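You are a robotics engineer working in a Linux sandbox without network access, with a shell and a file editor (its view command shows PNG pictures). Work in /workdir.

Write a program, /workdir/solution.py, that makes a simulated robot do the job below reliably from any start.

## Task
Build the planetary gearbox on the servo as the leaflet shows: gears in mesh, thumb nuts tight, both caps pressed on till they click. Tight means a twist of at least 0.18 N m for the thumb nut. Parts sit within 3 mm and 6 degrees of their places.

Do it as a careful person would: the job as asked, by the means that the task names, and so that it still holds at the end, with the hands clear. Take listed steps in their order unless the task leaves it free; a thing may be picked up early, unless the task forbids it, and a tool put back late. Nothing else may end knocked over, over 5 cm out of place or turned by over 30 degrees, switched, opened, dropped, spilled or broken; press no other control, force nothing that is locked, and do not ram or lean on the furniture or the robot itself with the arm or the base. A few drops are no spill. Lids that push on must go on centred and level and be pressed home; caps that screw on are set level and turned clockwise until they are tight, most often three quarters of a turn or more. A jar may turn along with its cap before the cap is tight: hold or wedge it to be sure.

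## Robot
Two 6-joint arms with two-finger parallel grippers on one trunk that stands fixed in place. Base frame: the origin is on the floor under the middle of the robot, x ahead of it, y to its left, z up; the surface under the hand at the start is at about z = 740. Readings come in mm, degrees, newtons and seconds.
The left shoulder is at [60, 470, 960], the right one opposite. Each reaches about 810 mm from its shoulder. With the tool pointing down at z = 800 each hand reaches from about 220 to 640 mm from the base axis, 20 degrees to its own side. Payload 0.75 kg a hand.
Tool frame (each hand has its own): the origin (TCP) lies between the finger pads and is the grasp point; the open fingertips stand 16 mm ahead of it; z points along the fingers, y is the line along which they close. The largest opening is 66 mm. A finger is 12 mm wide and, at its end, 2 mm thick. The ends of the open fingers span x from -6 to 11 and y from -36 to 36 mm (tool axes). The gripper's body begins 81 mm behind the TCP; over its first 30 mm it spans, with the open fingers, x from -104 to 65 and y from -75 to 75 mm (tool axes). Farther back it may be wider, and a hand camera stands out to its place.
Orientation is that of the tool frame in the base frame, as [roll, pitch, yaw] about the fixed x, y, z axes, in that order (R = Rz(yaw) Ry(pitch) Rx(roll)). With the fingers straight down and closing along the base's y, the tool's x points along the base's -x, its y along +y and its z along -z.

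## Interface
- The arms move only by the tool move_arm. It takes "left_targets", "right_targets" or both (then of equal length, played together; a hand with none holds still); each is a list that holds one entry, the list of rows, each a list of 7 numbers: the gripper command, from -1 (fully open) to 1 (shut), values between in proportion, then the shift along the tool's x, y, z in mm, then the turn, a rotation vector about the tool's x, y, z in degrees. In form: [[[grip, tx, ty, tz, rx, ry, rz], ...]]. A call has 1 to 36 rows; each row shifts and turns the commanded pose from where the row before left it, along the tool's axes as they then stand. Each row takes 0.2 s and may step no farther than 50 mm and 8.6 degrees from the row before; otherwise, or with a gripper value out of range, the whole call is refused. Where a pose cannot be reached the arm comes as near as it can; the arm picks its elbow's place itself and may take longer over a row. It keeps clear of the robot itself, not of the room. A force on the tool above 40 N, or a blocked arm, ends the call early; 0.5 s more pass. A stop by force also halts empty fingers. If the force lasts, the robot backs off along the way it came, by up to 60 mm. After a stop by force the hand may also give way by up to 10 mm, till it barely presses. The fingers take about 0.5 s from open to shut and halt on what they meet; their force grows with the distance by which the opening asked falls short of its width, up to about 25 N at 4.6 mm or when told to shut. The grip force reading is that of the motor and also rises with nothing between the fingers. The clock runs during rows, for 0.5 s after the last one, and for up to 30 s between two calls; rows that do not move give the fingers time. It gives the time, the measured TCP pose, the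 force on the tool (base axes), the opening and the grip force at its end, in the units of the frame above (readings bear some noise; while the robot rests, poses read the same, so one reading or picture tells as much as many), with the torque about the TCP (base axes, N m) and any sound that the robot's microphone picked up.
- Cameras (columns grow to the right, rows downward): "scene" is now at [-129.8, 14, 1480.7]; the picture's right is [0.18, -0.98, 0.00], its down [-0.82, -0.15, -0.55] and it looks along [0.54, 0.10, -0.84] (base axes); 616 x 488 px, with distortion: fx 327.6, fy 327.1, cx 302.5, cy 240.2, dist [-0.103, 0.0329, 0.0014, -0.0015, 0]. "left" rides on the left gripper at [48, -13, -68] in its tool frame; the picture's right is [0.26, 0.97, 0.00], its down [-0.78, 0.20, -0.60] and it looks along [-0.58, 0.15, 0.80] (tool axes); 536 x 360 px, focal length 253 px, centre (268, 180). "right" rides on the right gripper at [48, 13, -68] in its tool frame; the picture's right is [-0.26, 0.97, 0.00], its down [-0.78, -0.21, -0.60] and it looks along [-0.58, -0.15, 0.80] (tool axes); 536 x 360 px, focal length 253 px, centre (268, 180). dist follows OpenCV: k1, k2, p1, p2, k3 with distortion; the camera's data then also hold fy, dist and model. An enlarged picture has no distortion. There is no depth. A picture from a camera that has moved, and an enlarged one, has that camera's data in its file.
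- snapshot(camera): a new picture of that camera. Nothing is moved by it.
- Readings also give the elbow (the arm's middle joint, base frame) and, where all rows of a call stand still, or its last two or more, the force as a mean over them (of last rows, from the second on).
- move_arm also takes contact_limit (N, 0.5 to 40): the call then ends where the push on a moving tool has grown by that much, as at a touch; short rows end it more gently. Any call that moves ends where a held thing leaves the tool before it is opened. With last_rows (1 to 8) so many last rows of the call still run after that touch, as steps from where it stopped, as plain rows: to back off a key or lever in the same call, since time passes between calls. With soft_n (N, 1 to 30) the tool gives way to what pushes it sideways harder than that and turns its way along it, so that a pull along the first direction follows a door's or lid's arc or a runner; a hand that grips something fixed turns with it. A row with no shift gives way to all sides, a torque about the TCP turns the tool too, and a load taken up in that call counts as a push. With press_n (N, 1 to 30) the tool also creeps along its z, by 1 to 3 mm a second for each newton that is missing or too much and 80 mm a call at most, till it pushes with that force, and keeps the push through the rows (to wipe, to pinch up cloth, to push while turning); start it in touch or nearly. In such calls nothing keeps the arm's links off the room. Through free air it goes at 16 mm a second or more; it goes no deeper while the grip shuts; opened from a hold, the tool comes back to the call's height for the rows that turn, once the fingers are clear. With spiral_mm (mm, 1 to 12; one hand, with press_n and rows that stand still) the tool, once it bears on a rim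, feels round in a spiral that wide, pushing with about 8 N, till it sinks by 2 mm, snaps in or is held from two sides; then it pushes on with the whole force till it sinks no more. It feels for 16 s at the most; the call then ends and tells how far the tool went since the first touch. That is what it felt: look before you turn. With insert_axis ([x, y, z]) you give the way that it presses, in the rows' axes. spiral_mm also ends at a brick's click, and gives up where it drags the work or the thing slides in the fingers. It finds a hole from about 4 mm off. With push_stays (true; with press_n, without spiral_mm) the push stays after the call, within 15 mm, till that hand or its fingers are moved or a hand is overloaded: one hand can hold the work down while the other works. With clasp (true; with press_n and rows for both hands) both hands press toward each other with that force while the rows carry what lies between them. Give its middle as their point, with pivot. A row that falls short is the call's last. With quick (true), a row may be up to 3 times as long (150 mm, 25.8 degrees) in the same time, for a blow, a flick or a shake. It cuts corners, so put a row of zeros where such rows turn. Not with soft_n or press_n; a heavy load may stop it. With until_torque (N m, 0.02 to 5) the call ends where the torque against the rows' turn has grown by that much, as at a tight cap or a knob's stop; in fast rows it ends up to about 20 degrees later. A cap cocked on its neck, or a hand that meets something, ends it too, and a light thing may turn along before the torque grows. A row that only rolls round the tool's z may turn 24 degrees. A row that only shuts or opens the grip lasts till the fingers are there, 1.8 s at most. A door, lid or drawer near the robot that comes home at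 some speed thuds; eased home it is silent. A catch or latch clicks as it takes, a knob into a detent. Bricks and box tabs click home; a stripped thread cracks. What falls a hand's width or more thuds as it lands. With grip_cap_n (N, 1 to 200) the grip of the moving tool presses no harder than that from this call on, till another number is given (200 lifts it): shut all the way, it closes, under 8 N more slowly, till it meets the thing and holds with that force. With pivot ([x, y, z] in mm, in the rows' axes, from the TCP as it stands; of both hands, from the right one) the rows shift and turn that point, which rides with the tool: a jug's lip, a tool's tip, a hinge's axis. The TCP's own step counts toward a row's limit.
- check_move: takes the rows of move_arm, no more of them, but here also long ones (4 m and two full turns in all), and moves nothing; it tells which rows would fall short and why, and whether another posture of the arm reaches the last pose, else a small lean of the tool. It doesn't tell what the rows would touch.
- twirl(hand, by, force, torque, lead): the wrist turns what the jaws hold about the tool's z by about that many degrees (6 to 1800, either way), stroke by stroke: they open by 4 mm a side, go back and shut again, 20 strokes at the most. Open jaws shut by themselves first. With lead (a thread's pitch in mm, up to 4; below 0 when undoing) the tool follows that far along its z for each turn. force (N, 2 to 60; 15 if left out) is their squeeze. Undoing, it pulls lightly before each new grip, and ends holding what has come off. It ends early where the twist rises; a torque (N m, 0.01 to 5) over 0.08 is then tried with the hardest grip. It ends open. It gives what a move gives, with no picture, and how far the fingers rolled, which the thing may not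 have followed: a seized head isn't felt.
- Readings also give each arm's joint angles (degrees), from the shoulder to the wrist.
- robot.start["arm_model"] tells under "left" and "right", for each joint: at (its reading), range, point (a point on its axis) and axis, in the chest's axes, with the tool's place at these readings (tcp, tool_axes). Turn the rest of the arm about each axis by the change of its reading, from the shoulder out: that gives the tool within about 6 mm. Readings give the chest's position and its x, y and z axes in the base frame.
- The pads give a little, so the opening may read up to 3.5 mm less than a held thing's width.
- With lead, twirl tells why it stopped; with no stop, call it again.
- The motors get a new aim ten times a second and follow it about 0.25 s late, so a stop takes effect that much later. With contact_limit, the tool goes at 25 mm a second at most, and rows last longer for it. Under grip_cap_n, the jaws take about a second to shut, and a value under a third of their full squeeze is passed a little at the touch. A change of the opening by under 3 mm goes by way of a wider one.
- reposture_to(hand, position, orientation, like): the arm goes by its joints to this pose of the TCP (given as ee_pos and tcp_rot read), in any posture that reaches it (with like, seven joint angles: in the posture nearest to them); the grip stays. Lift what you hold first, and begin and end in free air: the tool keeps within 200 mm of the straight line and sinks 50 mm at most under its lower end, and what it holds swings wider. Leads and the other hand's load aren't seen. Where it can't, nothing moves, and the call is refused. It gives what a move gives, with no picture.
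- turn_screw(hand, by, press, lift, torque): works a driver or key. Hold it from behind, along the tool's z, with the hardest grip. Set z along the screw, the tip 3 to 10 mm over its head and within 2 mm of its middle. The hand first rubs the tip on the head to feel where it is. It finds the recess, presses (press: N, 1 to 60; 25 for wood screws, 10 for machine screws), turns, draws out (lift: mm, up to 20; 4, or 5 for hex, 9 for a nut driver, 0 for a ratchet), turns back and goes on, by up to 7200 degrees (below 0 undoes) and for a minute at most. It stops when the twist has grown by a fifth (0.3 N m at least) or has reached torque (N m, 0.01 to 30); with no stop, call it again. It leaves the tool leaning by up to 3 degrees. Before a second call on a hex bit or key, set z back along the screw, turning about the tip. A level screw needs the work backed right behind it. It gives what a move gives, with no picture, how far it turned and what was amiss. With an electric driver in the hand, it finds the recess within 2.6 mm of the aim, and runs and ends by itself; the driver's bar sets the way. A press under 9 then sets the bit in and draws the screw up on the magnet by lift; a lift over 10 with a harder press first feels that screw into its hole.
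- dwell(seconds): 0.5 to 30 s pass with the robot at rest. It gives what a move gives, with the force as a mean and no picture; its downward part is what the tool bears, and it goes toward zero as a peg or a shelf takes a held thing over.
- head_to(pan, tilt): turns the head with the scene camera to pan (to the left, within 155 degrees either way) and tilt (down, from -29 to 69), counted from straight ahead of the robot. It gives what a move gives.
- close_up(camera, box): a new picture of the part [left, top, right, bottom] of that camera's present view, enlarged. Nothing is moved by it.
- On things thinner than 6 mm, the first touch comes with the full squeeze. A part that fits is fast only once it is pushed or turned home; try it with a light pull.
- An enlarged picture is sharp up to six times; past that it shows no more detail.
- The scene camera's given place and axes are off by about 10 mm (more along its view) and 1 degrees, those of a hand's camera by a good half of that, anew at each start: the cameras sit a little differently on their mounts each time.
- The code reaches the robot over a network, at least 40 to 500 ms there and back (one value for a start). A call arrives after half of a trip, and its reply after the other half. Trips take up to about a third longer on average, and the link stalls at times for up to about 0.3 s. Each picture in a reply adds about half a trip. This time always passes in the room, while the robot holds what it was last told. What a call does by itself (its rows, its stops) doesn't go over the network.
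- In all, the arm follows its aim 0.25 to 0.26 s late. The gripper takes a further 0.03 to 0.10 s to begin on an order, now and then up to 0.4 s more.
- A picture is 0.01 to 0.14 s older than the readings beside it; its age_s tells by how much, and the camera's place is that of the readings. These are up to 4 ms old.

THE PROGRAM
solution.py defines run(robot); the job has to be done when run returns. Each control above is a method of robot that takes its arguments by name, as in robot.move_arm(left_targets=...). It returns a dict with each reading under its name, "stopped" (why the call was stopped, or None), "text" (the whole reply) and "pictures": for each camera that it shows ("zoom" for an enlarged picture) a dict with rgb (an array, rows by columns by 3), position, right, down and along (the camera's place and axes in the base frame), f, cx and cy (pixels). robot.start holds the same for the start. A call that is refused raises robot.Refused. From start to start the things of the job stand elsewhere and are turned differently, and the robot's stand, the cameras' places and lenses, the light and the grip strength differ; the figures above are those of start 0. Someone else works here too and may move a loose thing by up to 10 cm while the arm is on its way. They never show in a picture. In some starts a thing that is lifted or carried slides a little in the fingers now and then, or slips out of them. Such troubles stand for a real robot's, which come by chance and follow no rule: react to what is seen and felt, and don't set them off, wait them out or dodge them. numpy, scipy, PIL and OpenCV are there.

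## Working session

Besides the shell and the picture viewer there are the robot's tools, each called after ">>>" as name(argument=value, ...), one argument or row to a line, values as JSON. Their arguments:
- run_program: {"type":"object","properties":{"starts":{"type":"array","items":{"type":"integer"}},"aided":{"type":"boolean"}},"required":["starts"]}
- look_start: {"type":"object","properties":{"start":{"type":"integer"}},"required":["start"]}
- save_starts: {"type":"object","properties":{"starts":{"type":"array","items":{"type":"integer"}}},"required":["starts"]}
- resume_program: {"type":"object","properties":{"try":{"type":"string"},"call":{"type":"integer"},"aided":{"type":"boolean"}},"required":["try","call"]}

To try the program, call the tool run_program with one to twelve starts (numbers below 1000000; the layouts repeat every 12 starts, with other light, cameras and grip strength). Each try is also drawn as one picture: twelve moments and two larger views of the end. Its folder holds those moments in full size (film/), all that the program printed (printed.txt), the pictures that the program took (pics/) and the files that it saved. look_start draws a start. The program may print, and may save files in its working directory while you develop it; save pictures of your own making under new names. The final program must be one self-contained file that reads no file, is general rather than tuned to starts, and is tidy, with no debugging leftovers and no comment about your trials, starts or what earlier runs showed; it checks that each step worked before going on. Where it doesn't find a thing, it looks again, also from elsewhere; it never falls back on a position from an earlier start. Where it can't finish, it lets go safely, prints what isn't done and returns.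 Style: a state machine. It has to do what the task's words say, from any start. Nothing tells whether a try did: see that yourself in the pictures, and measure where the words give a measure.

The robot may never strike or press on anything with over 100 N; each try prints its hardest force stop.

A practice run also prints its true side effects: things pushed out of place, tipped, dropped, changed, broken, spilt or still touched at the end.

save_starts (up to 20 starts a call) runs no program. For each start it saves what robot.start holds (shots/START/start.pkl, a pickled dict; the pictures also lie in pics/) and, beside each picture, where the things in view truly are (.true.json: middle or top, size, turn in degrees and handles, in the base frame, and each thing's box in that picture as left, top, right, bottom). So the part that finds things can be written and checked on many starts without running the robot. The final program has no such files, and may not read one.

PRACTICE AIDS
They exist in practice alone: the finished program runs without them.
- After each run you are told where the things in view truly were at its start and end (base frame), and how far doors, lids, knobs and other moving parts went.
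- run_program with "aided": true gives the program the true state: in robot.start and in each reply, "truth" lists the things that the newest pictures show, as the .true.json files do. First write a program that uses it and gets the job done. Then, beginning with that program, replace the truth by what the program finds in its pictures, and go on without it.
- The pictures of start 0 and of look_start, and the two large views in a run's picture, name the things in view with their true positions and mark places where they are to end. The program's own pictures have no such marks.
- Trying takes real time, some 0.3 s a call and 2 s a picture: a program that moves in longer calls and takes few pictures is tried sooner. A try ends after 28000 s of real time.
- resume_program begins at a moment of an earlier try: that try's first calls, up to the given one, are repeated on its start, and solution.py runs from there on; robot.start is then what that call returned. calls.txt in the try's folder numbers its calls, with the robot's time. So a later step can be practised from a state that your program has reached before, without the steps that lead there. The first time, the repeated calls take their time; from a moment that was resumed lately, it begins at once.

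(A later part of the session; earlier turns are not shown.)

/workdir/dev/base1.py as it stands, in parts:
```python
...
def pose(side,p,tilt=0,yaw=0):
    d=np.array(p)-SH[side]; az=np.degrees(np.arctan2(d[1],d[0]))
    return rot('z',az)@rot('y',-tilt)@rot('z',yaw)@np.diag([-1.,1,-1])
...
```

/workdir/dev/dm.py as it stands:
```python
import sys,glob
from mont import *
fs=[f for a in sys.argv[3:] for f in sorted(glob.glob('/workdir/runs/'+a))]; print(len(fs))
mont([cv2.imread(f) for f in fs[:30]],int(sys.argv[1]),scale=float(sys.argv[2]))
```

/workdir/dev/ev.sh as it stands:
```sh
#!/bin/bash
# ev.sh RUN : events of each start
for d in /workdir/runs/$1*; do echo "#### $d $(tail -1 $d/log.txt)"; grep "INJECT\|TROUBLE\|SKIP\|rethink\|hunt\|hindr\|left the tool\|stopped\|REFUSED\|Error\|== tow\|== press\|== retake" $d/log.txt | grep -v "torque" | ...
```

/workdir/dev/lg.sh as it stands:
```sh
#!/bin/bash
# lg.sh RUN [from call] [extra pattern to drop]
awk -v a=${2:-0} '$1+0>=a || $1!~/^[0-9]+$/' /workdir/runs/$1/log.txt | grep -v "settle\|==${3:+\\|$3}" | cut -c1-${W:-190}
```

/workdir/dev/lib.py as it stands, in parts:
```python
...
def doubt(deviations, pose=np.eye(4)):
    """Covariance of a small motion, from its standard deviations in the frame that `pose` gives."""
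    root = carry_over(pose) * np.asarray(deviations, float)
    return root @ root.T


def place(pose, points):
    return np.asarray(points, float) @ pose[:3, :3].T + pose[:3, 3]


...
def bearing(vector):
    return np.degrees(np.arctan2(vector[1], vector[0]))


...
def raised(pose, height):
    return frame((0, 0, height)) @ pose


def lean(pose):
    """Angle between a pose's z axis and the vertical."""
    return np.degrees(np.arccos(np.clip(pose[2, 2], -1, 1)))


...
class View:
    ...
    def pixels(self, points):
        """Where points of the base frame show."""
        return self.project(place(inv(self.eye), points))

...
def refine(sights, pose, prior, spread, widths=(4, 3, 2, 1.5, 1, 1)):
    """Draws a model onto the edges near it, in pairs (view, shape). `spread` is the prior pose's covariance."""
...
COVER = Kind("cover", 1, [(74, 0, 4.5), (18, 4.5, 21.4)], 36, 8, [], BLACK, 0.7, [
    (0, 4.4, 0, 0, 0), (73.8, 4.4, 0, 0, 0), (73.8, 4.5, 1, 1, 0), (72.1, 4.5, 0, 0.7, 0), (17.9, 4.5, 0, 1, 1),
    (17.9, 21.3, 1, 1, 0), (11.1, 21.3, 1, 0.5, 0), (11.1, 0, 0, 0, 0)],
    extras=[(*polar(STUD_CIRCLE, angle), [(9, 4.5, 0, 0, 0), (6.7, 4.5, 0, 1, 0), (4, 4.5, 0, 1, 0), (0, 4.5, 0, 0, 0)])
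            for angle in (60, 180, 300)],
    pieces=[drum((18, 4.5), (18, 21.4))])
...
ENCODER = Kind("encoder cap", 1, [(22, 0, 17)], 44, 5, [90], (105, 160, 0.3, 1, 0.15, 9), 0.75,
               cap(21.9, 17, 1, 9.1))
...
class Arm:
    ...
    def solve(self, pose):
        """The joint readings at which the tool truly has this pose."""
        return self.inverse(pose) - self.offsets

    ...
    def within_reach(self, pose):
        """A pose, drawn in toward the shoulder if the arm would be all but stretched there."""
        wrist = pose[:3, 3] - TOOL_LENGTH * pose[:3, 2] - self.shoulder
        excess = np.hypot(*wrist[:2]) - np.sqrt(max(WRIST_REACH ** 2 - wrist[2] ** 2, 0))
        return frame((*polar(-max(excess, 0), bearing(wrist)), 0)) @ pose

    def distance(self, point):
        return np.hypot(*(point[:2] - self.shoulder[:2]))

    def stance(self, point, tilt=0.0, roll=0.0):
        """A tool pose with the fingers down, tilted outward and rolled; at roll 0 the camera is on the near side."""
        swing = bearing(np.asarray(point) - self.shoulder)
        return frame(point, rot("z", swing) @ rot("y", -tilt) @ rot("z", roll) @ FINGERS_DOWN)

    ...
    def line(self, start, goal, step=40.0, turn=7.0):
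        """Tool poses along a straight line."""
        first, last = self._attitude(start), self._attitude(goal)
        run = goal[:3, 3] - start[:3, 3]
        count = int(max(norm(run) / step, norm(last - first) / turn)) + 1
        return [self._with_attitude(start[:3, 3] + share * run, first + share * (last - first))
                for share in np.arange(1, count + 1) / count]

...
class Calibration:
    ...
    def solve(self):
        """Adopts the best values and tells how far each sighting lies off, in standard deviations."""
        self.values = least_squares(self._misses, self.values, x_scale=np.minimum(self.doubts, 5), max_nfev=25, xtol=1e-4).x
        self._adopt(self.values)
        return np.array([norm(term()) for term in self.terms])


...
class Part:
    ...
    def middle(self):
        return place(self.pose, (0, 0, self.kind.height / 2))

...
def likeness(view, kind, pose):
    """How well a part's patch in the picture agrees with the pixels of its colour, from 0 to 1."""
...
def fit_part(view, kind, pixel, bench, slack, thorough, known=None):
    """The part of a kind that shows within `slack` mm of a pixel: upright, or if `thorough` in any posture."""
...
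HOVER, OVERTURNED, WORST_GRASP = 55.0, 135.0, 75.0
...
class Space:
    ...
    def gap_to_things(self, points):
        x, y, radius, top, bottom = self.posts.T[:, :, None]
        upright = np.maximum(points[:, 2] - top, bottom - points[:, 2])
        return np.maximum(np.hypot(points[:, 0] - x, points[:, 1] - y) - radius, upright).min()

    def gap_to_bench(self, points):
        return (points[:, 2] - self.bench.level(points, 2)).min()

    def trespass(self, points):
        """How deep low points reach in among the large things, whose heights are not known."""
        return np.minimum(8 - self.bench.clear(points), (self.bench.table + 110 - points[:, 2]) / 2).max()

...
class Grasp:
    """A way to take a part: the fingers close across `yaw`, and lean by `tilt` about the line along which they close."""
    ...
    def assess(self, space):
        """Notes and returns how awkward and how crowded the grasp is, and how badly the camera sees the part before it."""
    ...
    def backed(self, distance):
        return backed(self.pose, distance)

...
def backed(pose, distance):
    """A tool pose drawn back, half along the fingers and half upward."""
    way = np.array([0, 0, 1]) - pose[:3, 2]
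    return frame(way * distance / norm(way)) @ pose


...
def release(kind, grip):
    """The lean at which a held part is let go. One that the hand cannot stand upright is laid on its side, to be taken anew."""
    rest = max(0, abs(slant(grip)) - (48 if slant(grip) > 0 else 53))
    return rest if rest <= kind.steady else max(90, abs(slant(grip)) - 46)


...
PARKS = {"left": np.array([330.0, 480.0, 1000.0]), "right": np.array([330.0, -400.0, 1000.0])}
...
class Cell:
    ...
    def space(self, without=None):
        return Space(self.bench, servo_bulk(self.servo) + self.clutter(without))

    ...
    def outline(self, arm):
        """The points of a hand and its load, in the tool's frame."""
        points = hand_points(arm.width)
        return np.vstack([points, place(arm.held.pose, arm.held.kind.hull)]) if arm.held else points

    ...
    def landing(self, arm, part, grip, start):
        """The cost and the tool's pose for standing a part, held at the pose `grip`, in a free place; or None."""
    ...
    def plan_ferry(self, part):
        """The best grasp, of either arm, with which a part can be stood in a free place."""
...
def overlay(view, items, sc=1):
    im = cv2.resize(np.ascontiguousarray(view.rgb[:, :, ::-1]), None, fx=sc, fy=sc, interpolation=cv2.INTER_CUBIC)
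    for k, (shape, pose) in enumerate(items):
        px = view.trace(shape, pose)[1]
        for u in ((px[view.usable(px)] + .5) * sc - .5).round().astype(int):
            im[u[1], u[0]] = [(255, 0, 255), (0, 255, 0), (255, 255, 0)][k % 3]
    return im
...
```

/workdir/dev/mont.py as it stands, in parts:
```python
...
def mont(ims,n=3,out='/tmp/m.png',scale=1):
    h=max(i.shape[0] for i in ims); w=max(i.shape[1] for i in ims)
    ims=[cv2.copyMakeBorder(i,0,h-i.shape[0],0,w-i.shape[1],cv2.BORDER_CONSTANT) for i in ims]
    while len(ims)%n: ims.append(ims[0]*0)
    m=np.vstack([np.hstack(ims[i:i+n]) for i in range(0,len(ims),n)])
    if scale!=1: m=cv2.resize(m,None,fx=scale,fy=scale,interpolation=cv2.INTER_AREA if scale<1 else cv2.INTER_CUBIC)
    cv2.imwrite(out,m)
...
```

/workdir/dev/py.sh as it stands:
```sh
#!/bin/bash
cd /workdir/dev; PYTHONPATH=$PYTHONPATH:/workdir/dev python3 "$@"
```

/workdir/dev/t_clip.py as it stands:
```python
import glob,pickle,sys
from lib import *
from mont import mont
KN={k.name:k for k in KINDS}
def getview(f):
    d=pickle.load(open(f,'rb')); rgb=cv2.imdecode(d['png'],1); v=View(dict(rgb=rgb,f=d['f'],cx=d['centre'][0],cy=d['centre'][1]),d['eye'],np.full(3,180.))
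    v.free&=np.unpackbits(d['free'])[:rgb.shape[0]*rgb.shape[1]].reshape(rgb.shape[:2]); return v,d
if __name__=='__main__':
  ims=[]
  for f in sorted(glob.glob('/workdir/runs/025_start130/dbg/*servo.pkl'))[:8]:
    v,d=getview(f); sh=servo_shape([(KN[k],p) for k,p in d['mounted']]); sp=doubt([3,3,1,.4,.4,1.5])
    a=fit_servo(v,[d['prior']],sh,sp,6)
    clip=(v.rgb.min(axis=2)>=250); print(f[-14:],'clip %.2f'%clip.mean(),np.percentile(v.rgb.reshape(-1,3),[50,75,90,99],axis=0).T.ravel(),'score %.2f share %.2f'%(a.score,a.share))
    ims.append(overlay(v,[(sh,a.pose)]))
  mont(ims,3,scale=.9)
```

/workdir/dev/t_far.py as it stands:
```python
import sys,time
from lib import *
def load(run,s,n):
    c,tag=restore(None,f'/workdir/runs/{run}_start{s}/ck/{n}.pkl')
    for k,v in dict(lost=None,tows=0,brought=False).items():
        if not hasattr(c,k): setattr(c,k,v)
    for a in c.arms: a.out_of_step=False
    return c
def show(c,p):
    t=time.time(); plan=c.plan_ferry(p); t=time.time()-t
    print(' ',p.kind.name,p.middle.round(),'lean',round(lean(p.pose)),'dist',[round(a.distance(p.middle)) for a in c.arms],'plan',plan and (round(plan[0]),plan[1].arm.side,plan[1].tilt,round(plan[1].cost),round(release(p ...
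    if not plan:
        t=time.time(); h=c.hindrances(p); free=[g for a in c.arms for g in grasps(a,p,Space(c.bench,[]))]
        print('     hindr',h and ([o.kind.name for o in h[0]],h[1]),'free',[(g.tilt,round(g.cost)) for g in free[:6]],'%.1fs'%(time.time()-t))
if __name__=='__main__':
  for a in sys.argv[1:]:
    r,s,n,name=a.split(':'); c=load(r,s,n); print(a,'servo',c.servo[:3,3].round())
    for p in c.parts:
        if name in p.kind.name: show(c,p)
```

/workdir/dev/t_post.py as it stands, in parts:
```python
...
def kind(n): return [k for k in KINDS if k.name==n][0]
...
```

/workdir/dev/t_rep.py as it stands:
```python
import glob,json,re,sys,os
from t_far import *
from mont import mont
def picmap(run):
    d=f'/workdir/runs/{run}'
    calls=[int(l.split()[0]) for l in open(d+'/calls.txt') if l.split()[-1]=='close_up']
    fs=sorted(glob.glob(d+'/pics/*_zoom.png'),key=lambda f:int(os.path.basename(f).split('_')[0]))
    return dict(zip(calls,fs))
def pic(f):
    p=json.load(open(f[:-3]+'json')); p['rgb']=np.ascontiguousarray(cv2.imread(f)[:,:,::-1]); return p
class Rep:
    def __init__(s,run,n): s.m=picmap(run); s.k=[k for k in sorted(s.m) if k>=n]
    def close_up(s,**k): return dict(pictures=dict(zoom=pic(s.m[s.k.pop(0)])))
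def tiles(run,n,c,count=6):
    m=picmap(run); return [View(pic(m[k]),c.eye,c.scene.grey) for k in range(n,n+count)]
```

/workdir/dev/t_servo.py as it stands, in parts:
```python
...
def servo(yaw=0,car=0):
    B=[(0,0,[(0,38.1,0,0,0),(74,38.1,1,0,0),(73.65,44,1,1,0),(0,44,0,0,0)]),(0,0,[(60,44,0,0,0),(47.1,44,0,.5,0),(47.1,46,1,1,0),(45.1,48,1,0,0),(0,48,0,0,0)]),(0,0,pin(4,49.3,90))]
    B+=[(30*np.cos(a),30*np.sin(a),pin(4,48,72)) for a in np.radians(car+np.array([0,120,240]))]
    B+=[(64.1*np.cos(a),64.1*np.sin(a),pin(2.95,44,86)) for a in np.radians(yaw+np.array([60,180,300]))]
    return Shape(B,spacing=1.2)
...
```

View /tmp/m.png

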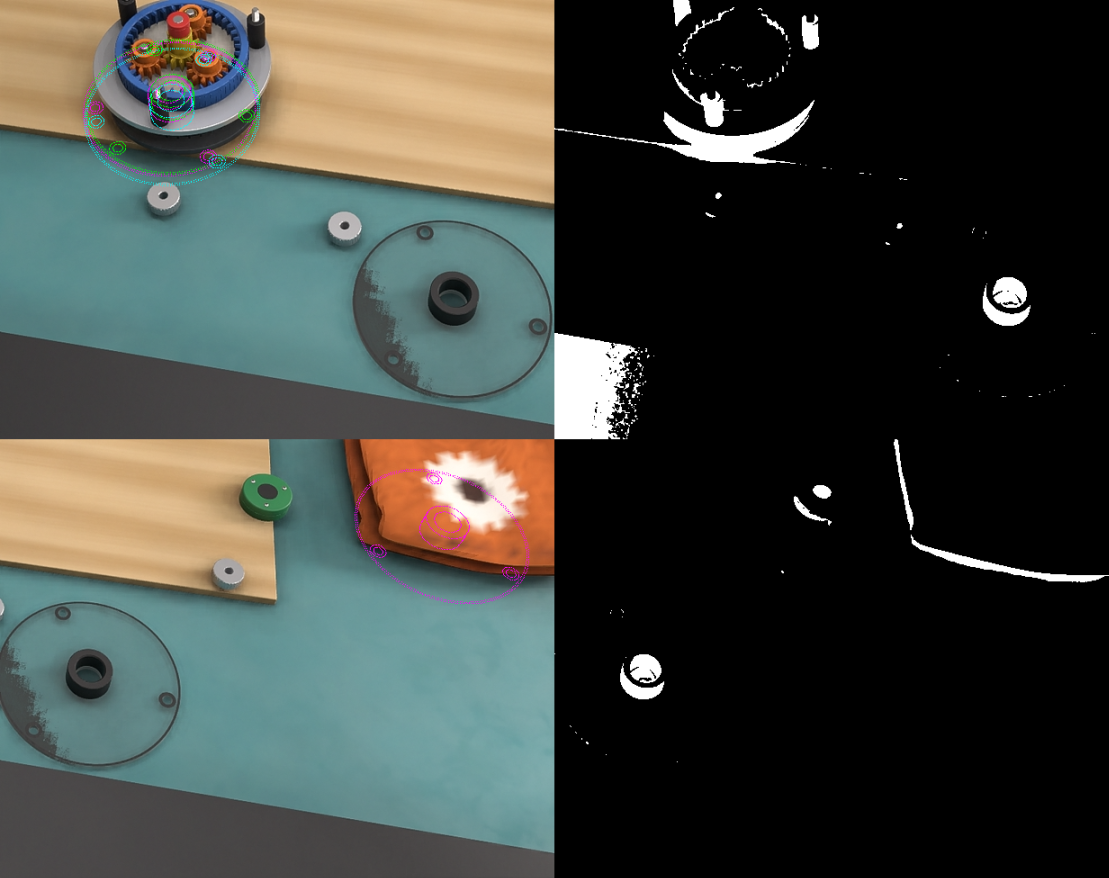

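```bash
cd /workdir/dev; cat > /tmp/t.py <<'E'
from t_rep import *
def why(c,arm,goal):
    start=arm.tool; space=c.space(); points=c.outline(arm)
    print('start',start[:3,3].round(),'joints',arm.joints.round(), 'held',arm.held and arm.held.kind.name)
    ends = [place(pose, points) for pose in (start, goal)]
    near = max(0, *map(space.trespass, ends))
    for height in max(start[2, 3], goal[2, 3]) + np.arange(0, 200, 48):
        up, over = (arm.within_reach(raised(pose, height - pose[2, 3])) for pose in (start, goal))
        legs = [arm.line(a, b, 25, 12) for a, b in ((start, up), (up, over), (over, goal))]
        joints = np.array([arm.solve(pose) for leg in legs for pose in leg])
        rising, level, sinking = (np.vstack([place(pose, points) for pose in leg]) for leg in legs)
        print(round(height),joints.min(0).round(),joints.max(0).round(),round(space.gap_to_things(level)),round(space.gap_to_bench(level)),round(space.trespass(level)),round(near),[(round(space.gap_to_things(leg)),round(space.gap_to_things(end))) for leg, end in zip((rising, sinking), ends)])
c=load('027',121,654); why(c,c.left,c.left.stance(PARKS['left']))
import glob
print(sorted(int(os.path.basename(f)[:-4]) for f in glob.glob('/workdir/runs/027_start112/ck/*.pkl')))
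E
./py.sh /tmp/t.py;  W=150 ./ev.sh 027_start112; for s in /workdir/runs/025_start*; do grep -h "calibration" $s/log.txt | sed 's/.*\[/[/' ; done
```

```text
start [298. 110. 809.] joints [ 53.  57.  55.   7. 111.  15.] held None
1000 [ -2. -15.  36.  -2.  80.   0.] [ 53.  55. 118.  11. 139.  22.] 142 245 -69 0 [(71, 48), (167, 167)]
1048 [ -2. -17.  28.  -2.  80.   0.] [ 53.  55. 118.  14. 147.  25.] 181 293 -92 0 [(71, 48), (167, 167)]
1096 [ -2. -17.  28.  -2.  80.   0.] [ 53.  54. 118.  16. 152.  28.] 229 341 -116 0 [(71, 48), (167, 167)]
1144 [ -2. -17.  28.  -2.  80.   0.] [ 53.  54. 118.  20. 157.  32.] 277 389 -140 0 [(72, 48), (167, 167)]
1192 [ -2. -17.  28.  -2.  80.   0.] [ 53.  53. 118.  25. 162.  39.] 325 437 -163 0 [(72, 48), (167, 167)]
[0, 42, 50, 57, 64, 67, 70, 80, 83, 86, 89, 99, 116, 128, 135, 141, 144, 146, 155, 158, 162, 167, 169, 174, 192, 199, 205, 211, 213, 220, 223, 227, 232, 234, 239, 249, 256, 261, 267, 269, 276, 283, 289, 291, 298, 303, 309, 311, 318, 325, 334, 337, 341, 346, 348, 353, 371, 382, 387, 398, 399, 402, 410, 411, 414, 424, 431, 438, 444, 449, 451, 459, 466, 475, 477, 484, 490, 494, 496, 503, 505, 514, 517, 521, 539, 546, 551, 559, 561, 571, 578, 587, 592, 600, 602, 621, 633, 636, 648, 655, 662, 667, 680, 682, 687, 705, 708, 721, 724, 728, 733, 735, 739, 769, 787, 799, 817, 829, 845, 848, 852, 862, 878, 881, 885, 900, 903, 907, 917, 926, 933, 947, 957, 970, 980, 984, 992, 996, 1004, 1008, 1016, 1081, 1083, 1092, 1099, 1104, 1164, 1166, 1174, 1177, 1180, 1190, 1197, 1202, 1207, 1210, 1217, 1223, 1228, 1231, 1251, 1263, 1271, 1274, 1277, 1287, 1298, 1303, 1307, 1309]
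#### /workdir/runs/027_start112 1311 2500.3 real 4823 s, cpu 278 s
67  TROUBLE the spacer sleeve is not where it was seen
83  rethink the spacer sleeve lies otherwise than it seemed
86  TROUBLE the spacer sleeve is not where it was seen
158  INJECT flanged bush [482.23 186.78 873.77] servo dist 25.71 lean 0.14
158  TROUBLE test drop
169  TROUBLE the flanged bush is not on its post
188  hunt 0.85 161.72 [482.09 186.13 808.53] 0.48 [('flanged b', [320.0, 189.0, 751.0], 0, -115.0), ('flanged b', [475.0, 190.0, 808.0], 0, -116.0), (
192  hunt 0.88 170.38 [481.05 186.71 811.04] 0.91 [('flanged b', [320.0, 189.0, 751.0], 0, -115.0), ('flanged b', [475.0, 190.0, 808.0], 0, -116.0), (
223  INJECT flanged bush [396.44 212.93 873.92] servo dist 69.66 lean 0.20
223  TROUBLE test drop
234  TROUBLE the flanged bush is not on its post
337  INJECT planet gear [470.83 252.19 874.02] servo dist 45.38 lean 0.35
337  TROUBLE test drop
348  TROUBLE the planet gear is not on its post
367  hunt 0.60 107.39 [472.98 241.51 818.71] 52.18 [('planet ge', [488.0, 209.0, 809.0], 0, -97.0), ('planet ge', [657.0, 117.0, 760.0], 0, 73.0), ('p
371  hunt 0.56 108.62 [475.35 242.66 811.63] 39.58 [('planet ge', [488.0, 209.0, 809.0], 0, -97.0), ('planet ge', [657.0, 117.0, 760.0], 0, 73.0), ('p
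382  TROUBLE the left hand is held off its aim
399  TROUBLE there is no clear way for the hand
411  TROUBLE there is no clear way for the hand
411  SKIP planet gear [] [('planet ge', [489.0, 209.0, 809.0], 0, -97.0), ('planet ge', [658.0, 118.0, 760.0], 0, 73.0), ('planet ge', [466.0, 244.0, 
496  == press
517  INJECT spacer sleeve [291.32 36.71 793.19] servo dist 244.20 lean 0.60
517  TROUBLE test drop
535  hunt 0.29 19.83 [505.88 190.76 808.78] 23.97 [('spacer sl', [378.0, 218.0, 747.0], 90, 108.0), ('spacer sl', [284.0, 37.0, 755.0], 0, 151.0), ('s
539  hunt 0.41 38.51 [385.19 203.61 791.05] 15.31 [('spacer sl', [378.0, 218.0, 747.0], 90, 108.0), ('spacer sl', [284.0, 37.0, 755.0], 0, 151.0), ('s
602  hindrances spacer sleeve [402.39 242.83 754.93] [] True
636  rethink the spacer sleeve lies otherwise than it seemed
682  TROUBLE the spacer sleeve is not on its post
701  hunt 0.56 68.11 [548. 164.04 815.86] 27.58 [('spacer sl', [540.0, 166.0, 808.0], 0, -174.0), ('spacer sl', [549.0, 262.0, 808.0], 0, 78.0), ('spa
705  hunt 0.77 127.64 [549.62 163.73 802.98] 0.77 [('spacer sl', [540.0, 166.0, 808.0], 0, -174.0), ('spacer sl', [549.0, 262.0, 808.0], 0, 78.0), ('s
708  rethink the spacer sleeve lies otherwise than it seemed
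724  INJECT spacer sleeve [526.42 152.11 864.77] servo dist 64.71 lean 0.46
724  TROUBLE test drop
735  TROUBLE the spacer sleeve is not on its post
753  hunt 0.31 23.90 [534.53 177.81 815.87] 31.25 [('spacer sl', [519.0, 125.0, 757.0], 90, 177.0), ('spacer sl', [549.0, 260.0, 808.0], 0, 76.0), ('s
757  hunt 0.34 27.04 [531.56 252.6 797.18] 24.63 [('spacer sl', [519.0, 125.0, 757.0], 90, 177.0), ('spacer sl', [549.0, 260.0, 808.0], 0, 76.0), ('sp
769  hindrances spacer sleeve [525.23 123.68 756.47] ['thumb nut'] True
799  hindrances spacer sleeve [454.8 381.03 763.93] [] True
841  hunt 0.36 30.22 [566.58 290.3 817.77] 28.64 [('spacer sl', [547.0, 118.0, 757.0], 90, 172.0), ('spacer sl', [577.0, 389.0, 808.0], 0, 97.0), ('sp
845  hunt 0.52 63.13 [577.78 347.8 814.89] 31.34 [('spacer sl', [547.0, 118.0, 757.0], 90, 172.0), ('spacer sl', [577.0, 389.0, 808.0], 0, 97.0), ('sp
848  TROUBLE the spacer sleeve is not where it was seen
874  hunt 0.42 42.99 [577.04 339.77 797.95] 21.04 [('spacer sl', [547.0, 118.0, 757.0], 90, 172.0), ('spacer sl', [577.0, 389.0, 808.0], 0, 97.0), ('s
878  hunt 0.44 45.53 [571.95 335.64 849.38] 24.84 [('spacer sl', [547.0, 118.0, 757.0], 90, 172.0), ('spacer sl', [577.0, 389.0, 808.0], 0, 97.0), ('s
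881  TROUBLE the spacer sleeve is not where it was seen
881  SKIP spacer sleeve [] [('spacer sl', [547.0, 118.0, 757.0], 90, 172.0), ('spacer sl', [577.0, 389.0, 808.0], 0, 97.0), ('spacer sl', [485.0, 329.
885  hindrances cover [638.82 -74.53 759.16] ['thumb nut'] False
903  INJECT thumb nut [ 529.82 -156.33 805.73] servo dist 486.33 lean 0.05
903  TROUBLE test drop
917  hindrances cover [638.84 -74.52 759.13] ['thumb nut'] False
933  hindrances cover [638.84 -74.52 759.13] [] False
933  == tow
957  hindrances cover [634.63 -66.92 759.21] [] False
957  == tow
980  hindrances cover [629.78 -54.51 759.11] [] False
980  TROUBLE the cover cannot be brought within reach
992  hindrances cover [629.79 -54.51 759.11] [] False
992  TROUBLE the cover cannot be brought within reach
1004  hindrances cover [629.79 -54.51 759.11] [] False
1004  TROUBLE the cover cannot be brought within reach
1028  hunt 0.13 5.78 [557.11 359.28 805.63] 30.48 [('gearbox c', [624.0, -51.0, 760.0], 0, 88.0)]
1032  hunt 0.16 13.53 [538.22 377.88 790.98] 27.13 [('gearbox c', [624.0, -51.0, 760.0], 0, 88.0)]
1081  TROUBLE no cover is to be seen
1081  SKIP cover [] [('gearbox c', [624.0, -51.0, 760.0], 0, 88.0)]
1177  INJECT thumb nut [375.09 219.79 866.92] servo dist 201.42 lean 0.37
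1177  TROUBLE test drop
1274  INJECT encoder cap [379. 29.33 871.82] servo dist 185.40 lean 0.25
1274  TROUBLE test drop
[547.17 117.62 748.39]
[539.85 123.22 747.5 ]
[488.38 139.32 747.33]
[541.88 121.1  746.5 ]
[537.74 119.43 746.89]
[538.66 126.94 746.42]
[553.76 114.96 746.14]
[537.76 113.4  747.82]
[503.66 113.1  745.26]
[522.81 114.27 745.03]
[540.67 121.03 745.35]
[540.55 122.36 743.56]
```

```bash
cd /workdir/dev; cat > /tmp/t.py <<'E'
from t_rep import *
c=load('027',112,980)
p=[p for p in c.parts if p.kind is COVER][0]; print(p.middle, [a.distance(p.middle) for a in c.arms])
sp=c.space(p)
for t in (24,34,42,49,52,55):
    gs=[Grasp(c.right,p,bearing(p.middle-c.right.shoulder)+y,t) for y in range(-30,31,15)]
    print(t,[(round(g.assess(sp),1), c.right.solve(g.pose).round()[[1,2,4]].tolist()) for g in gs[1:4]])
    g=gs[2]; print('    landing',c.landing(c.right,p,g.grip,g.backed(HOVER)) is not None, release(COVER,g.grip))
print(c.plan_ferry(p))
spots,rooms=c.spots(p); print(len(spots), (rooms.min(0)>10).sum(), [(q.kind.name,q.middle.round()) for q in c.parts], c.servo[:3,3])
E
./py.sh /tmp/t.py; W=200 ./lg.sh 027_start112 50 | head -40
```

```text
[629.78 -54.51 759.11] [np.float64(774.439924252988), np.float64(705.0432109942897)]
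24 [(inf, [79.0, 12.0, 67.0]), (inf, [79.0, 12.0, 66.0]), (inf, [79.0, 12.0, 67.0])]
    landing False 0
34 [(inf, [70.0, 34.0, 45.0]), (np.float64(5.9), [68.0, 38.0, 41.0]), (inf, [70.0, 34.0, 45.0])]
    landing False 0
42 [(np.float64(8.5), [64.0, 50.0, 29.0]), (np.float64(7.2), [62.0, 53.0, 24.0]), (np.float64(8.5), [64.0, 49.0, 30.0])]
    landing False 0
49 [(np.float64(13.4), [62.0, 58.0, 20.0]), (inf, [60.0, 61.0, 11.0]), (np.float64(13.4), [62.0, 58.0, 20.0])]
    landing False 0
52 [(np.float64(15.8), [61.0, 61.0, 17.0]), (inf, [60.0, 64.0, 5.0]), (np.float64(15.8), [61.0, 61.0, 18.0])]
    landing False 0
55 [(np.float64(17.9), [61.0, 63.0, 16.0]), (inf, [60.0, 66.0, 1.0]), (np.float64(17.8), [61.0, 63.0, 17.0])]
    landing False 2.0000000000010374
None
231 116 [('cover', array([630., -55., 759.])), ('encoder cap', array([332., -10., 748.])), ('thumb nut', array([275., -37., 747.])), ('thumb nut', array([305., 128., 747.])), ('thumb nut', array([313.,  60., 747.]))] [530.64 345.88 748.89]
  50   85.3 survey encoder[332. -10. 748.] 0.90; ring ge[545. 366. 757.] 0.90; cover[615. -54. 759.] 0.68; magnet [430. 413. 756.] 0.90; planet [739. 414. 751.] 0.73; flanged[394.  58. 751.] 0.71; spa
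  50   85.3 grasp left planet gear [419.91 283.02 760.01] -27.47 0 0.00 land
  53  101.4 inspect planet gear 0.63 moved [ 1.03 -0.08  2.02] lean 0.71 z 2.14 ('planet ge', [412.0, 285.0, 760.0], 0, -147.0)
  56  107.9 gripped 19.10 23.40 [ 0.35  0.04  0.01  0.22 -0.06 -0.3 ]
  57  110.4 landing 2.22 [434.   324.   748.89] [ 20.76  28.31 108.29   0.49  45.95  -6.2 ]
  60  114.3 load 0.67 0.72 shift [-0.07  0.07  0.51 -0.59 -0.93  0.07] pose [ 0.02 -0.01 -1.    0.82  0.26 31.01]
  62  118.7 put down [-0.83 -0.43 -1.73  0.05 -0.42  0.05] [-3.9  0.4 13. ]
  64  122.4 grasp left spacer sleeve [386.22 223.8  754.81] -37.06 0 0.02 land
  67  126.3 inspect spacer sleeve 0.33 moved [ 2.92  3.11 -6.54] lean 86.60 z -1.51 ('spacer sl', [381.0, 228.0, 747.0], 90, 97.0)
  67  126.3 TROUBLE the spacer sleeve is not where it was seen
  73  135.8 track servo 0.85 1.00 [ 0.12  0.11 -0.13  0.17 -0.04  0.12]
  74  135.8 board 0.95 1.00 [547.23 118.08 749.27] -0.31
  80  135.8 survey cover[615. -54. 759.] 0.93; encoder[332. -10. 748.] 0.90; ring ge[545. 366. 757.] 0.90; magnet [430. 413. 756.] 0.90; planet [739. 414. 751.] 0.73; flanged[394.  58. 751.] 0.71; spa
  80  135.8 grasp left spacer sleeve [386.12 223.75 754.8 ] -37.08 0 0.03 land
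  83  151.7 inspect spacer sleeve 0.38 moved [6.58 5.09 7.17] lean 26.02 z -0.40 ('spacer sl', [381.0, 228.0, 747.0], 90, 97.0)
  83  151.7 rethink the spacer sleeve lies otherwise than it seemed
  83  151.7 grasp left spacer sleeve [392.71 228.84 761.97] -5.96 -24 4.51 land
  86  156.7 inspect spacer sleeve 0.36 moved [-5.89 -2.45 -7.87] lean 26.20 z -8.25 ('spacer sl', [381.0, 228.0, 747.0], 90, 97.0)
  86  156.7 TROUBLE the spacer sleeve is not where it was seen
  92  165.8 track servo 0.85 1.00 [ 0.12  0.1  -0.13  0.17 -0.04  0.12]
  93  165.8 board 0.95 1.00 [547.23 118.08 749.27] -0.31
  99  165.8 survey cover[615. -54. 759.] 0.93; encoder[332. -10. 748.] 0.90; ring ge[545. 366. 757.] 0.90; magnet [430. 413. 756.] 0.90; planet [739. 414. 751.] 0.72; flanged[394.  58. 751.] 0.71; spa
 102  181.0 servo 0.80 0.63 shift [ 0.29 -0.18  1.31 -0.07  0.03 -0.  ]
 107  195.6 brace [ 425.7  -161.26  760.89] [ 426.37 -161.24  765.72] [-6.6 -7.7 23.8]
 111  210.7 drag [-78.62  93.71   0.  ] [-81.19  96.78   0.  ] [-83.17  91.1    0.  ] [ 7.5 -5.  -6. ]
 111  210.7 shifted [-78.62  93.71   0.  ] [-83.17  91.1    0.  ] [ 7.5 -5.  -6. ] [('gearbox s', [458.0, 210.0, 794.0], 0, -90.0)] [('ring gear', [536.0, 369.0, 758.0], 0, 152.0)]
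 116  219.0 servo 0.84 0.64 shift [ 1.6  -0.72  0.07  0.14  0.13 -0.25]
 121  229.6 track servo 0.84 1.00 [ 0.66  0.28 -0.15  0.23 -0.07  0.14]
 122  229.6 board 0.94 1.00 [547.58 119.29 749.27] -0.21
 128  229.6 survey cover[616. -53. 759.] 0.93; encoder[332. -10. 748.] 0.90; ring ge[545. 367. 757.] 0.90; magnet [430. 414. 756.] 0.88; planet [739. 414. 751.] 0.73; flanged[394.  58. 751.] 0.72; spa
 128  229.6 grasp left ring gear [544.87 367.16 757.39] -11.99 0 0.17 line_up
 131  244.7 inspect ring gear 0.77 moved [ 0.52 -1.5   2.24] lean 0.29 z 1.99 ('ring gear', [536.0, 369.0, 758.0], 0, 152.0)
 134  250.9 gripped 10.10 24.00 [ 0.15 -0.1   0.08  0.12  0.02 -0.26]
 138  258.1 load 0.84 0.23 shift [ 0.1  -0.41  0.18 -0.04 -0.28 -0.03] pose [  0.01  -0.    -1.     1.59 -48.9   22.24]
 139  258.1 servo 0.84 0.41 shift [ 0.61 -0.7   1.86  0.    0.02  0.03]
 142  266.9 lower ring gear 43.52 0.00 foot [ 0.06  0.6  43.58] lean 0.25 [-0.9  0.2  1.6] 10.10
 145  270.6 servo 0.78 0.51 shift [ 0.06  0.18  0.96  0.07  0.09 -0.  ]
 146  270.6 seated ring gear 0.84 81.50 0.98 [-0.15  0.12 -0.39] 0.11
 146  270.6 [('gearbox s', [458.0, 210.0, 794.0], 0, -90.0)] [('ring gear', [458.0, 210.0, 802.0], 0, 159.0)]
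 146  270.6 grasp left flanged bush [394.05  58.17 750.66] -50.97 0 0.17 line_up
```

```bash
cd /workdir/dev; python3 dm.py 3 0.9 '027_start112/dbg/00[68][367]_part.jpg'; cat > /tmp/t.py <<'E'
from t_rep import *
import lib
c=load('027',112,980)
p=[p for p in c.parts if p.kind is COVER][0]; sp=c.space(p)
g=Grasp(c.right,p,bearing(p.middle-c.right.shoulder),34); g.assess(sp)
W=lib.way
def way2(arm,start,goal,space,points):
    r=W(arm,start,goal,space,points)
    if r is None:
        ends = [place(pose, points) for pose in (start, goal)]
        near = max(0, *map(space.trespass, ends))
        print('goal',goal[:3,3].round(),arm.solve(goal).round())
        for height in max(start[2, 3], goal[2, 3]) + np.array([0,48]):
            up, over = (arm.within_reach(raised(pose, height - pose[2, 3])) for pose in (start, goal))
            legs = [arm.line(a, b, 25, 12) for a, b in ((start, up), (up, over), (over, goal))]
            joints = np.array([arm.solve(pose) for leg in legs for pose in leg])
            rising, level, sinking = (np.vstack([place(pose, points) for pose in leg]) for leg in legs)
            print('  ',round(height),joints.min(0).round(),joints.max(0).round(),round(space.gap_to_things(level)),round(space.gap_to_bench(level)),round(space.trespass(level)),round(near),[(round(space.gap_to_things(leg)),round(space.gap_to_things(end))) for leg, end in zip((rising, sinking), ends)])
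    return r
lib.way=way2
print(c.landing(c.right,p,g.grip,g.backed(HOVER)))
spots,rooms=c.spots(p); s=spots[rooms.min(0)>10]; d=[c.right.distance(x) for x in s]; print(s[np.argsort(d)[:5]],np.sort(d)[:5])
E
./py.sh /tmp/t.py | head -30
```

```text
3
None
[[290.   228.   739.89]
 [302.   228.   739.89]
 [314.   228.   739.89]
 [350.   216.   739.89]
 [290.   240.   739.89]] [734.79 738.63 742.65 744.65 746.2 ]
```

View /tmp/m.png

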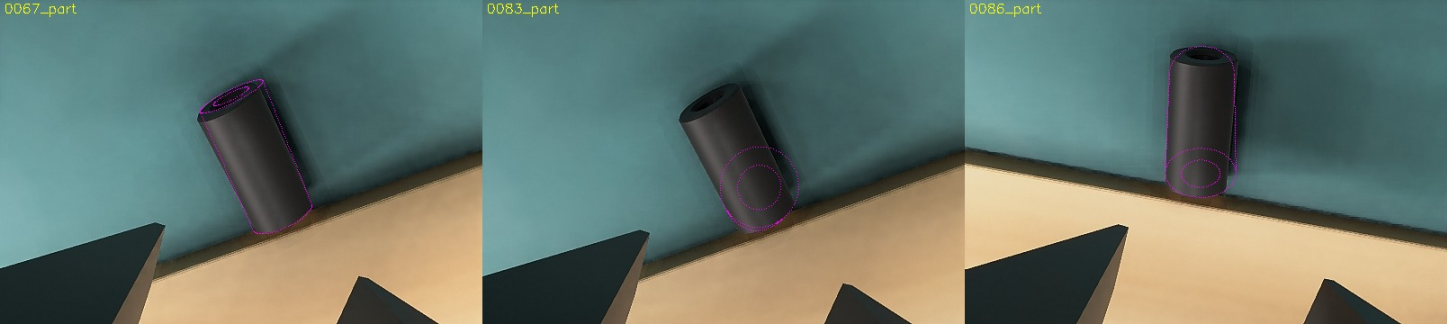

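```bash
cd /workdir/dev; cat > t_lying.py <<'E'
from t_rep import *
from t_clip import getview,KN
def cases(pred):
    for run in sorted(glob.glob('/workdir/runs/02[5789]_start*')+glob.glob('/workdir/runs/03*_start*')):
        cks=sorted(int(os.path.basename(f)[:-4]) for f in glob.glob(run+'/ck/*.pkl'))
        for f in sorted(glob.glob(run+'/dbg/*_part.pkl')):
            d=pickle.load(open(f,'rb'))
            if 'truth' not in d or 'prior' not in d: continue
            k=KN[d['kind']]; mid=place(d['prior'],(0,0,k.height/2))
            t=[t for t in d['truth'] if np.hypot(*(np.array(t[1])-mid)[:2])<30]
            t=min(t,key=lambda t:norm(np.array(t[1])-mid)) if t else None
            if pred(k,t,d):
                n=int(os.path.basename(f)[:4]); r,s=os.path.basename(run).split('_start')
                c=load(r,s,max(x for x in cks if x<n)); v,_=getview(f)
                arm=min(c.arms,key=lambda a:0 if c.grasp and c.grasp.arm is a else 1); v.grey=arm.camera.grey
                yield f[14:-9],c,v,d,k,t,mid
if __name__=='__main__':
  ims=[]
  for name,c,v,d,k,t,mid in cases(lambda k,t,d:(t and t[2]>8) or (not t and k is not ENCODER)):
    if mid[2]>785: continue
    t0=time.time(); p=fit_part(v,k,v.pixels(mid[None])[0],c.bench,20,True,d['known'])
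    f=refine([(v,k.shape)],inv(v.eye)@p.pose,inv(v.eye)@p.pose,doubt([.1]*6),(1,))
    print(name,k.name[:8],t and t[2],'lean %.0f score %.2f edge %.2f like %.2f'%(lean(p.pose),p.score,f.score,likeness(v,k,f.pose)),'%.1fs'%(time.time()-t0))
    im=overlay(v,[(k.shape,inv(v.eye)@p.pose)]); cv2.putText(im,name[2:].replace('start','').replace('/dbg','')+' %.2f'%p.score,(4,24),0,.9,(0,255,255),2); ims.append(im)
  mont(ims,6,scale=.5)
E
./py.sh t_lying.py; python3 - <<'E'
import json,glob
for f in sorted(glob.glob('/workdir/shots/*/pics/000_scene.true.json'),key=lambda f:int(f.split('/')[3])):
    d=json.load(open(f)); d=d if isinstance(d,list) else d.get('things',d)
    o=[(t['name'][:10],t['centre'],t['tilt']) for t in d if t.get('tilt',0)>8]
    if o: print(f.split('/')[3],int(f.split('/')[3])%12,o)
E
```

```text
2 2 [('planet gea', [585.0, 443.0, 757.0], 25), ('sun gear', [386.0, 188.0, 760.0], 20)]
4 4 [('spacer sle', [381.0, 228.0, 747.0], 90)]
7 7 [('planet gea', [682.0, 445.0, 756.0], 17), ('thumb nut', [581.0, -207.0, 752.0], 55)]
9 9 [('planet gea', [405.0, 445.0, 757.0], 23)]
11 11 [('planet gea', [498.0, 444.0, 757.0], 24)]
100 4 [('spacer sle', [381.0, 228.0, 747.0], 90)]
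103 7 [('planet gea', [682.0, 445.0, 756.0], 17), ('thumb nut', [581.0, -207.0, 752.0], 55)]
105 9 [('planet gea', [405.0, 445.0, 757.0], 23)]
107 11 [('planet gea', [498.0, 444.0, 757.0], 24)]
110 2 [('planet gea', [585.0, 443.0, 757.0], 25), ('sun gear', [386.0, 188.0, 760.0], 20)]
112 4 [('spacer sle', [381.0, 228.0, 747.0], 90)]
115 7 [('planet gea', [682.0, 445.0, 756.0], 17), ('thumb nut', [581.0, -207.0, 752.0], 55)]
117 9 [('planet gea', [405.0, 445.0, 757.0], 23)]
119 11 [('planet gea', [498.0, 444.0, 757.0], 24)]
122 2 [('planet gea', [585.0, 443.0, 757.0], 25), ('sun gear', [386.0, 188.0, 760.0], 20)]
124 4 [('spacer sle', [381.0, 228.0, 747.0], 90)]
127 7 [('planet gea', [682.0, 445.0, 756.0], 17), ('thumb nut', [581.0, -207.0, 752.0], 55)]
129 9 [('planet gea', [405.0, 445.0, 757.0], 23)]
131 11 [('planet gea', [498.0, 444.0, 757.0], 24)]
134 2 [('planet gea', [585.0, 444.0, 757.0], 25), ('sun gear', [386.0, 188.0, 760.0], 20), ('encoder ca', [395.0, -95.0, 756.0], 23)]
136 4 [('spacer sle', [381.0, 228.0, 747.0], 90)]
139 7 [('planet gea', [682.0, 445.0, 756.0], 17), ('thumb nut', [581.0, -207.0, 752.0], 55)]Traceback (most recent call last):
  File "/workdir/dev/t_lying.py", line 19, in <module>
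    for name,c,v,d,k,t,mid in cases(lambda k,t,d:(t and t[2]>8) or (not t and k is not ENCODER)):
                              ~~~~~^^^^^^^^^^^^^^^^^^^^^^^^^^^^^^^^^^^^^^^^^^^^^^^^^^^^^^^^^^^^^
  File "/workdir/dev/t_lying.py", line 7, in cases
    d=pickle.load(open(f,'rb'))
      ^^^^^^
NameError: name 'pickle' is not defined. Did you forget to import 'pickle'?
```

View /tmp/m.png

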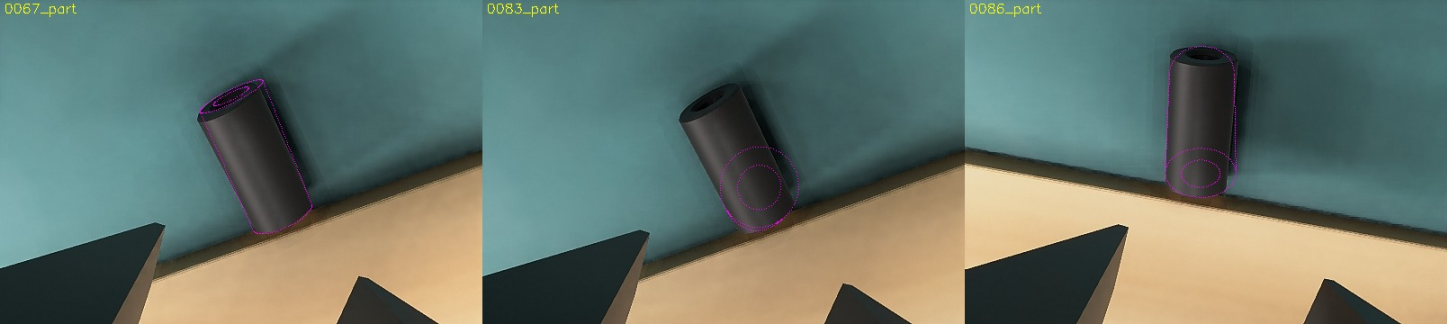

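```bash
cd /workdir/dev; sed -i '1s/.*/import glob,json,re,sys,os,pickle/' t_rep.py; ./py.sh t_lying.py
```

```text
027_start112/dbg/0067 spacer s 90 lean 87 score 0.33 edge 0.49 like 0.42 0.3s
027_start112/dbg/0083 spacer s 90 lean 26 score 0.38 edge 0.58 like 0.44 0.3s
027_start112/dbg/0086 spacer s 90 lean 26 score 0.36 edge 0.53 like 0.47 0.3s
027_start112/dbg/0636 spacer s 90 lean 89 score 0.50 edge 0.77 like 0.43 0.2s
027_start112/dbg/0639 spacer s 90 lean 92 score 0.55 edge 0.74 like 0.55 0.3s
027_start112/dbg/1213 thumb nu None lean 1 score 0.73 edge 0.73 like 1.00 0.1s
027_start113/dbg/0413 planet g 127 lean 128 score 0.52 edge 0.40 like 0.99 0.4s
027_start113/dbg/0719 thumb nu None lean 1 score 0.77 edge 0.76 like 1.00 0.1s
027_start115/dbg/0384 planet g 19 lean 19 score 0.68 edge 0.68 like 1.00 0.5s
027_start115/dbg/0387 planet g 19 lean 18 score 0.69 edge 0.68 like 1.00 0.5s
027_start115/dbg/0450 magnet c None lean 0 score 0.00 edge 0.01 like 0.00 0.2s
027_start115/dbg/0786 thumb nu None lean 1 score 0.68 edge 0.68 like 1.00 0.4s
027_start115/dbg/0923 thumb nu 51 lean 50 score 0.65 edge 0.71 like 0.82 0.4s
027_start115/dbg/0926 thumb nu 51 lean 50 score 0.60 edge 0.72 like 0.71 0.5s
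027_start119/dbg/0298 planet g 23 lean 24 score 0.60 edge 0.68 like 0.75 0.5s
027_start119/dbg/0301 planet g 23 lean 22 score 0.64 edge 0.65 like 0.96 0.6s
027_start119/dbg/1013 thumb nu None lean 1 score 0.72 edge 0.73 like 1.00 0.1s
027_start121/dbg/0266 flanged  98 lean 98 score 0.79 edge 0.77 like 1.00 0.3s
027_start121/dbg/0269 spacer s None lean 28 score 0.33 edge 0.51 like 0.41 0.3s
027_start121/dbg/0287 flanged  98 lean 100 score 0.74 edge 0.69 like 1.00 0.4s
027_start121/dbg/0290 flanged  98 lean 99 score 0.71 edge 0.69 like 1.00 0.4s
027_start121/dbg/0633 spacer s 90 lean 88 score 0.73 edge 0.69 like 0.81 0.3s
027_start121/dbg/0638 spacer s 90 lean 89 score 0.63 edge 0.77 like 0.53 0.4s
027_start121/dbg/0686 thumb nu None lean 1 score 0.00 edge 0.74 like 0.00 0.4s
027_start121/dbg/0709 thumb nu None lean 1 score 0.72 edge 0.72 like 1.00 0.1s
027_start121/dbg/0749 thumb nu None lean 1 score 0.75 edge 0.75 like 1.00 0.1s
027_start130/dbg/0934 thumb nu None lean 1 score 0.72 edge 0.72 like 1.00 0.3s
027_start130/dbg/0950 thumb nu None lean 25 score 0.57 edge 0.61 like 0.82 0.4s
027_start130/dbg/0953 thumb nu None lean 1 score 0.49 edge 0.65 like 0.57 0.4s
027_start130/dbg/0956 thumb nu None lean 0 score 0.57 edge 0.65 like 0.82 0.3s
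027_start130/dbg/0982 thumb nu None lean 1 score 0.52 edge 0.61 like 0.75 0.4s
027_start130/dbg/0985 thumb nu None lean 1 score 0.55 edge 0.61 like 0.82 0.4s
027_start130/dbg/1011 thumb nu None lean 1 score 0.52 edge 0.61 like 0.75 0.4s
027_start130/dbg/1014 thumb nu None lean 1 score 0.57 edge 0.62 like 0.84 0.4s
027_start130/dbg/1030 thumb nu None lean 0 score 0.63 edge 0.69 like 0.83 0.4s
027_start130/dbg/1033 thumb nu None lean 1 score 0.53 edge 0.60 like 0.80 0.4s
027_start130/dbg/1058 thumb nu None lean 0 score 0.59 edge 0.67 like 0.82 0.4s
027_start130/dbg/1061 thumb nu None lean 1 score 0.58 edge 0.64 like 0.83 0.4s
027_start130/dbg/1086 thumb nu None lean 1 score 0.52 edge 0.60 like 0.77 0.4s
027_start130/dbg/1111 thumb nu None lean 6 score 0.58 edge 0.67 like 0.78 0.4s
027_start130/dbg/1116 thumb nu None lean 1 score 0.69 edge 0.74 like 0.87 0.4s
```

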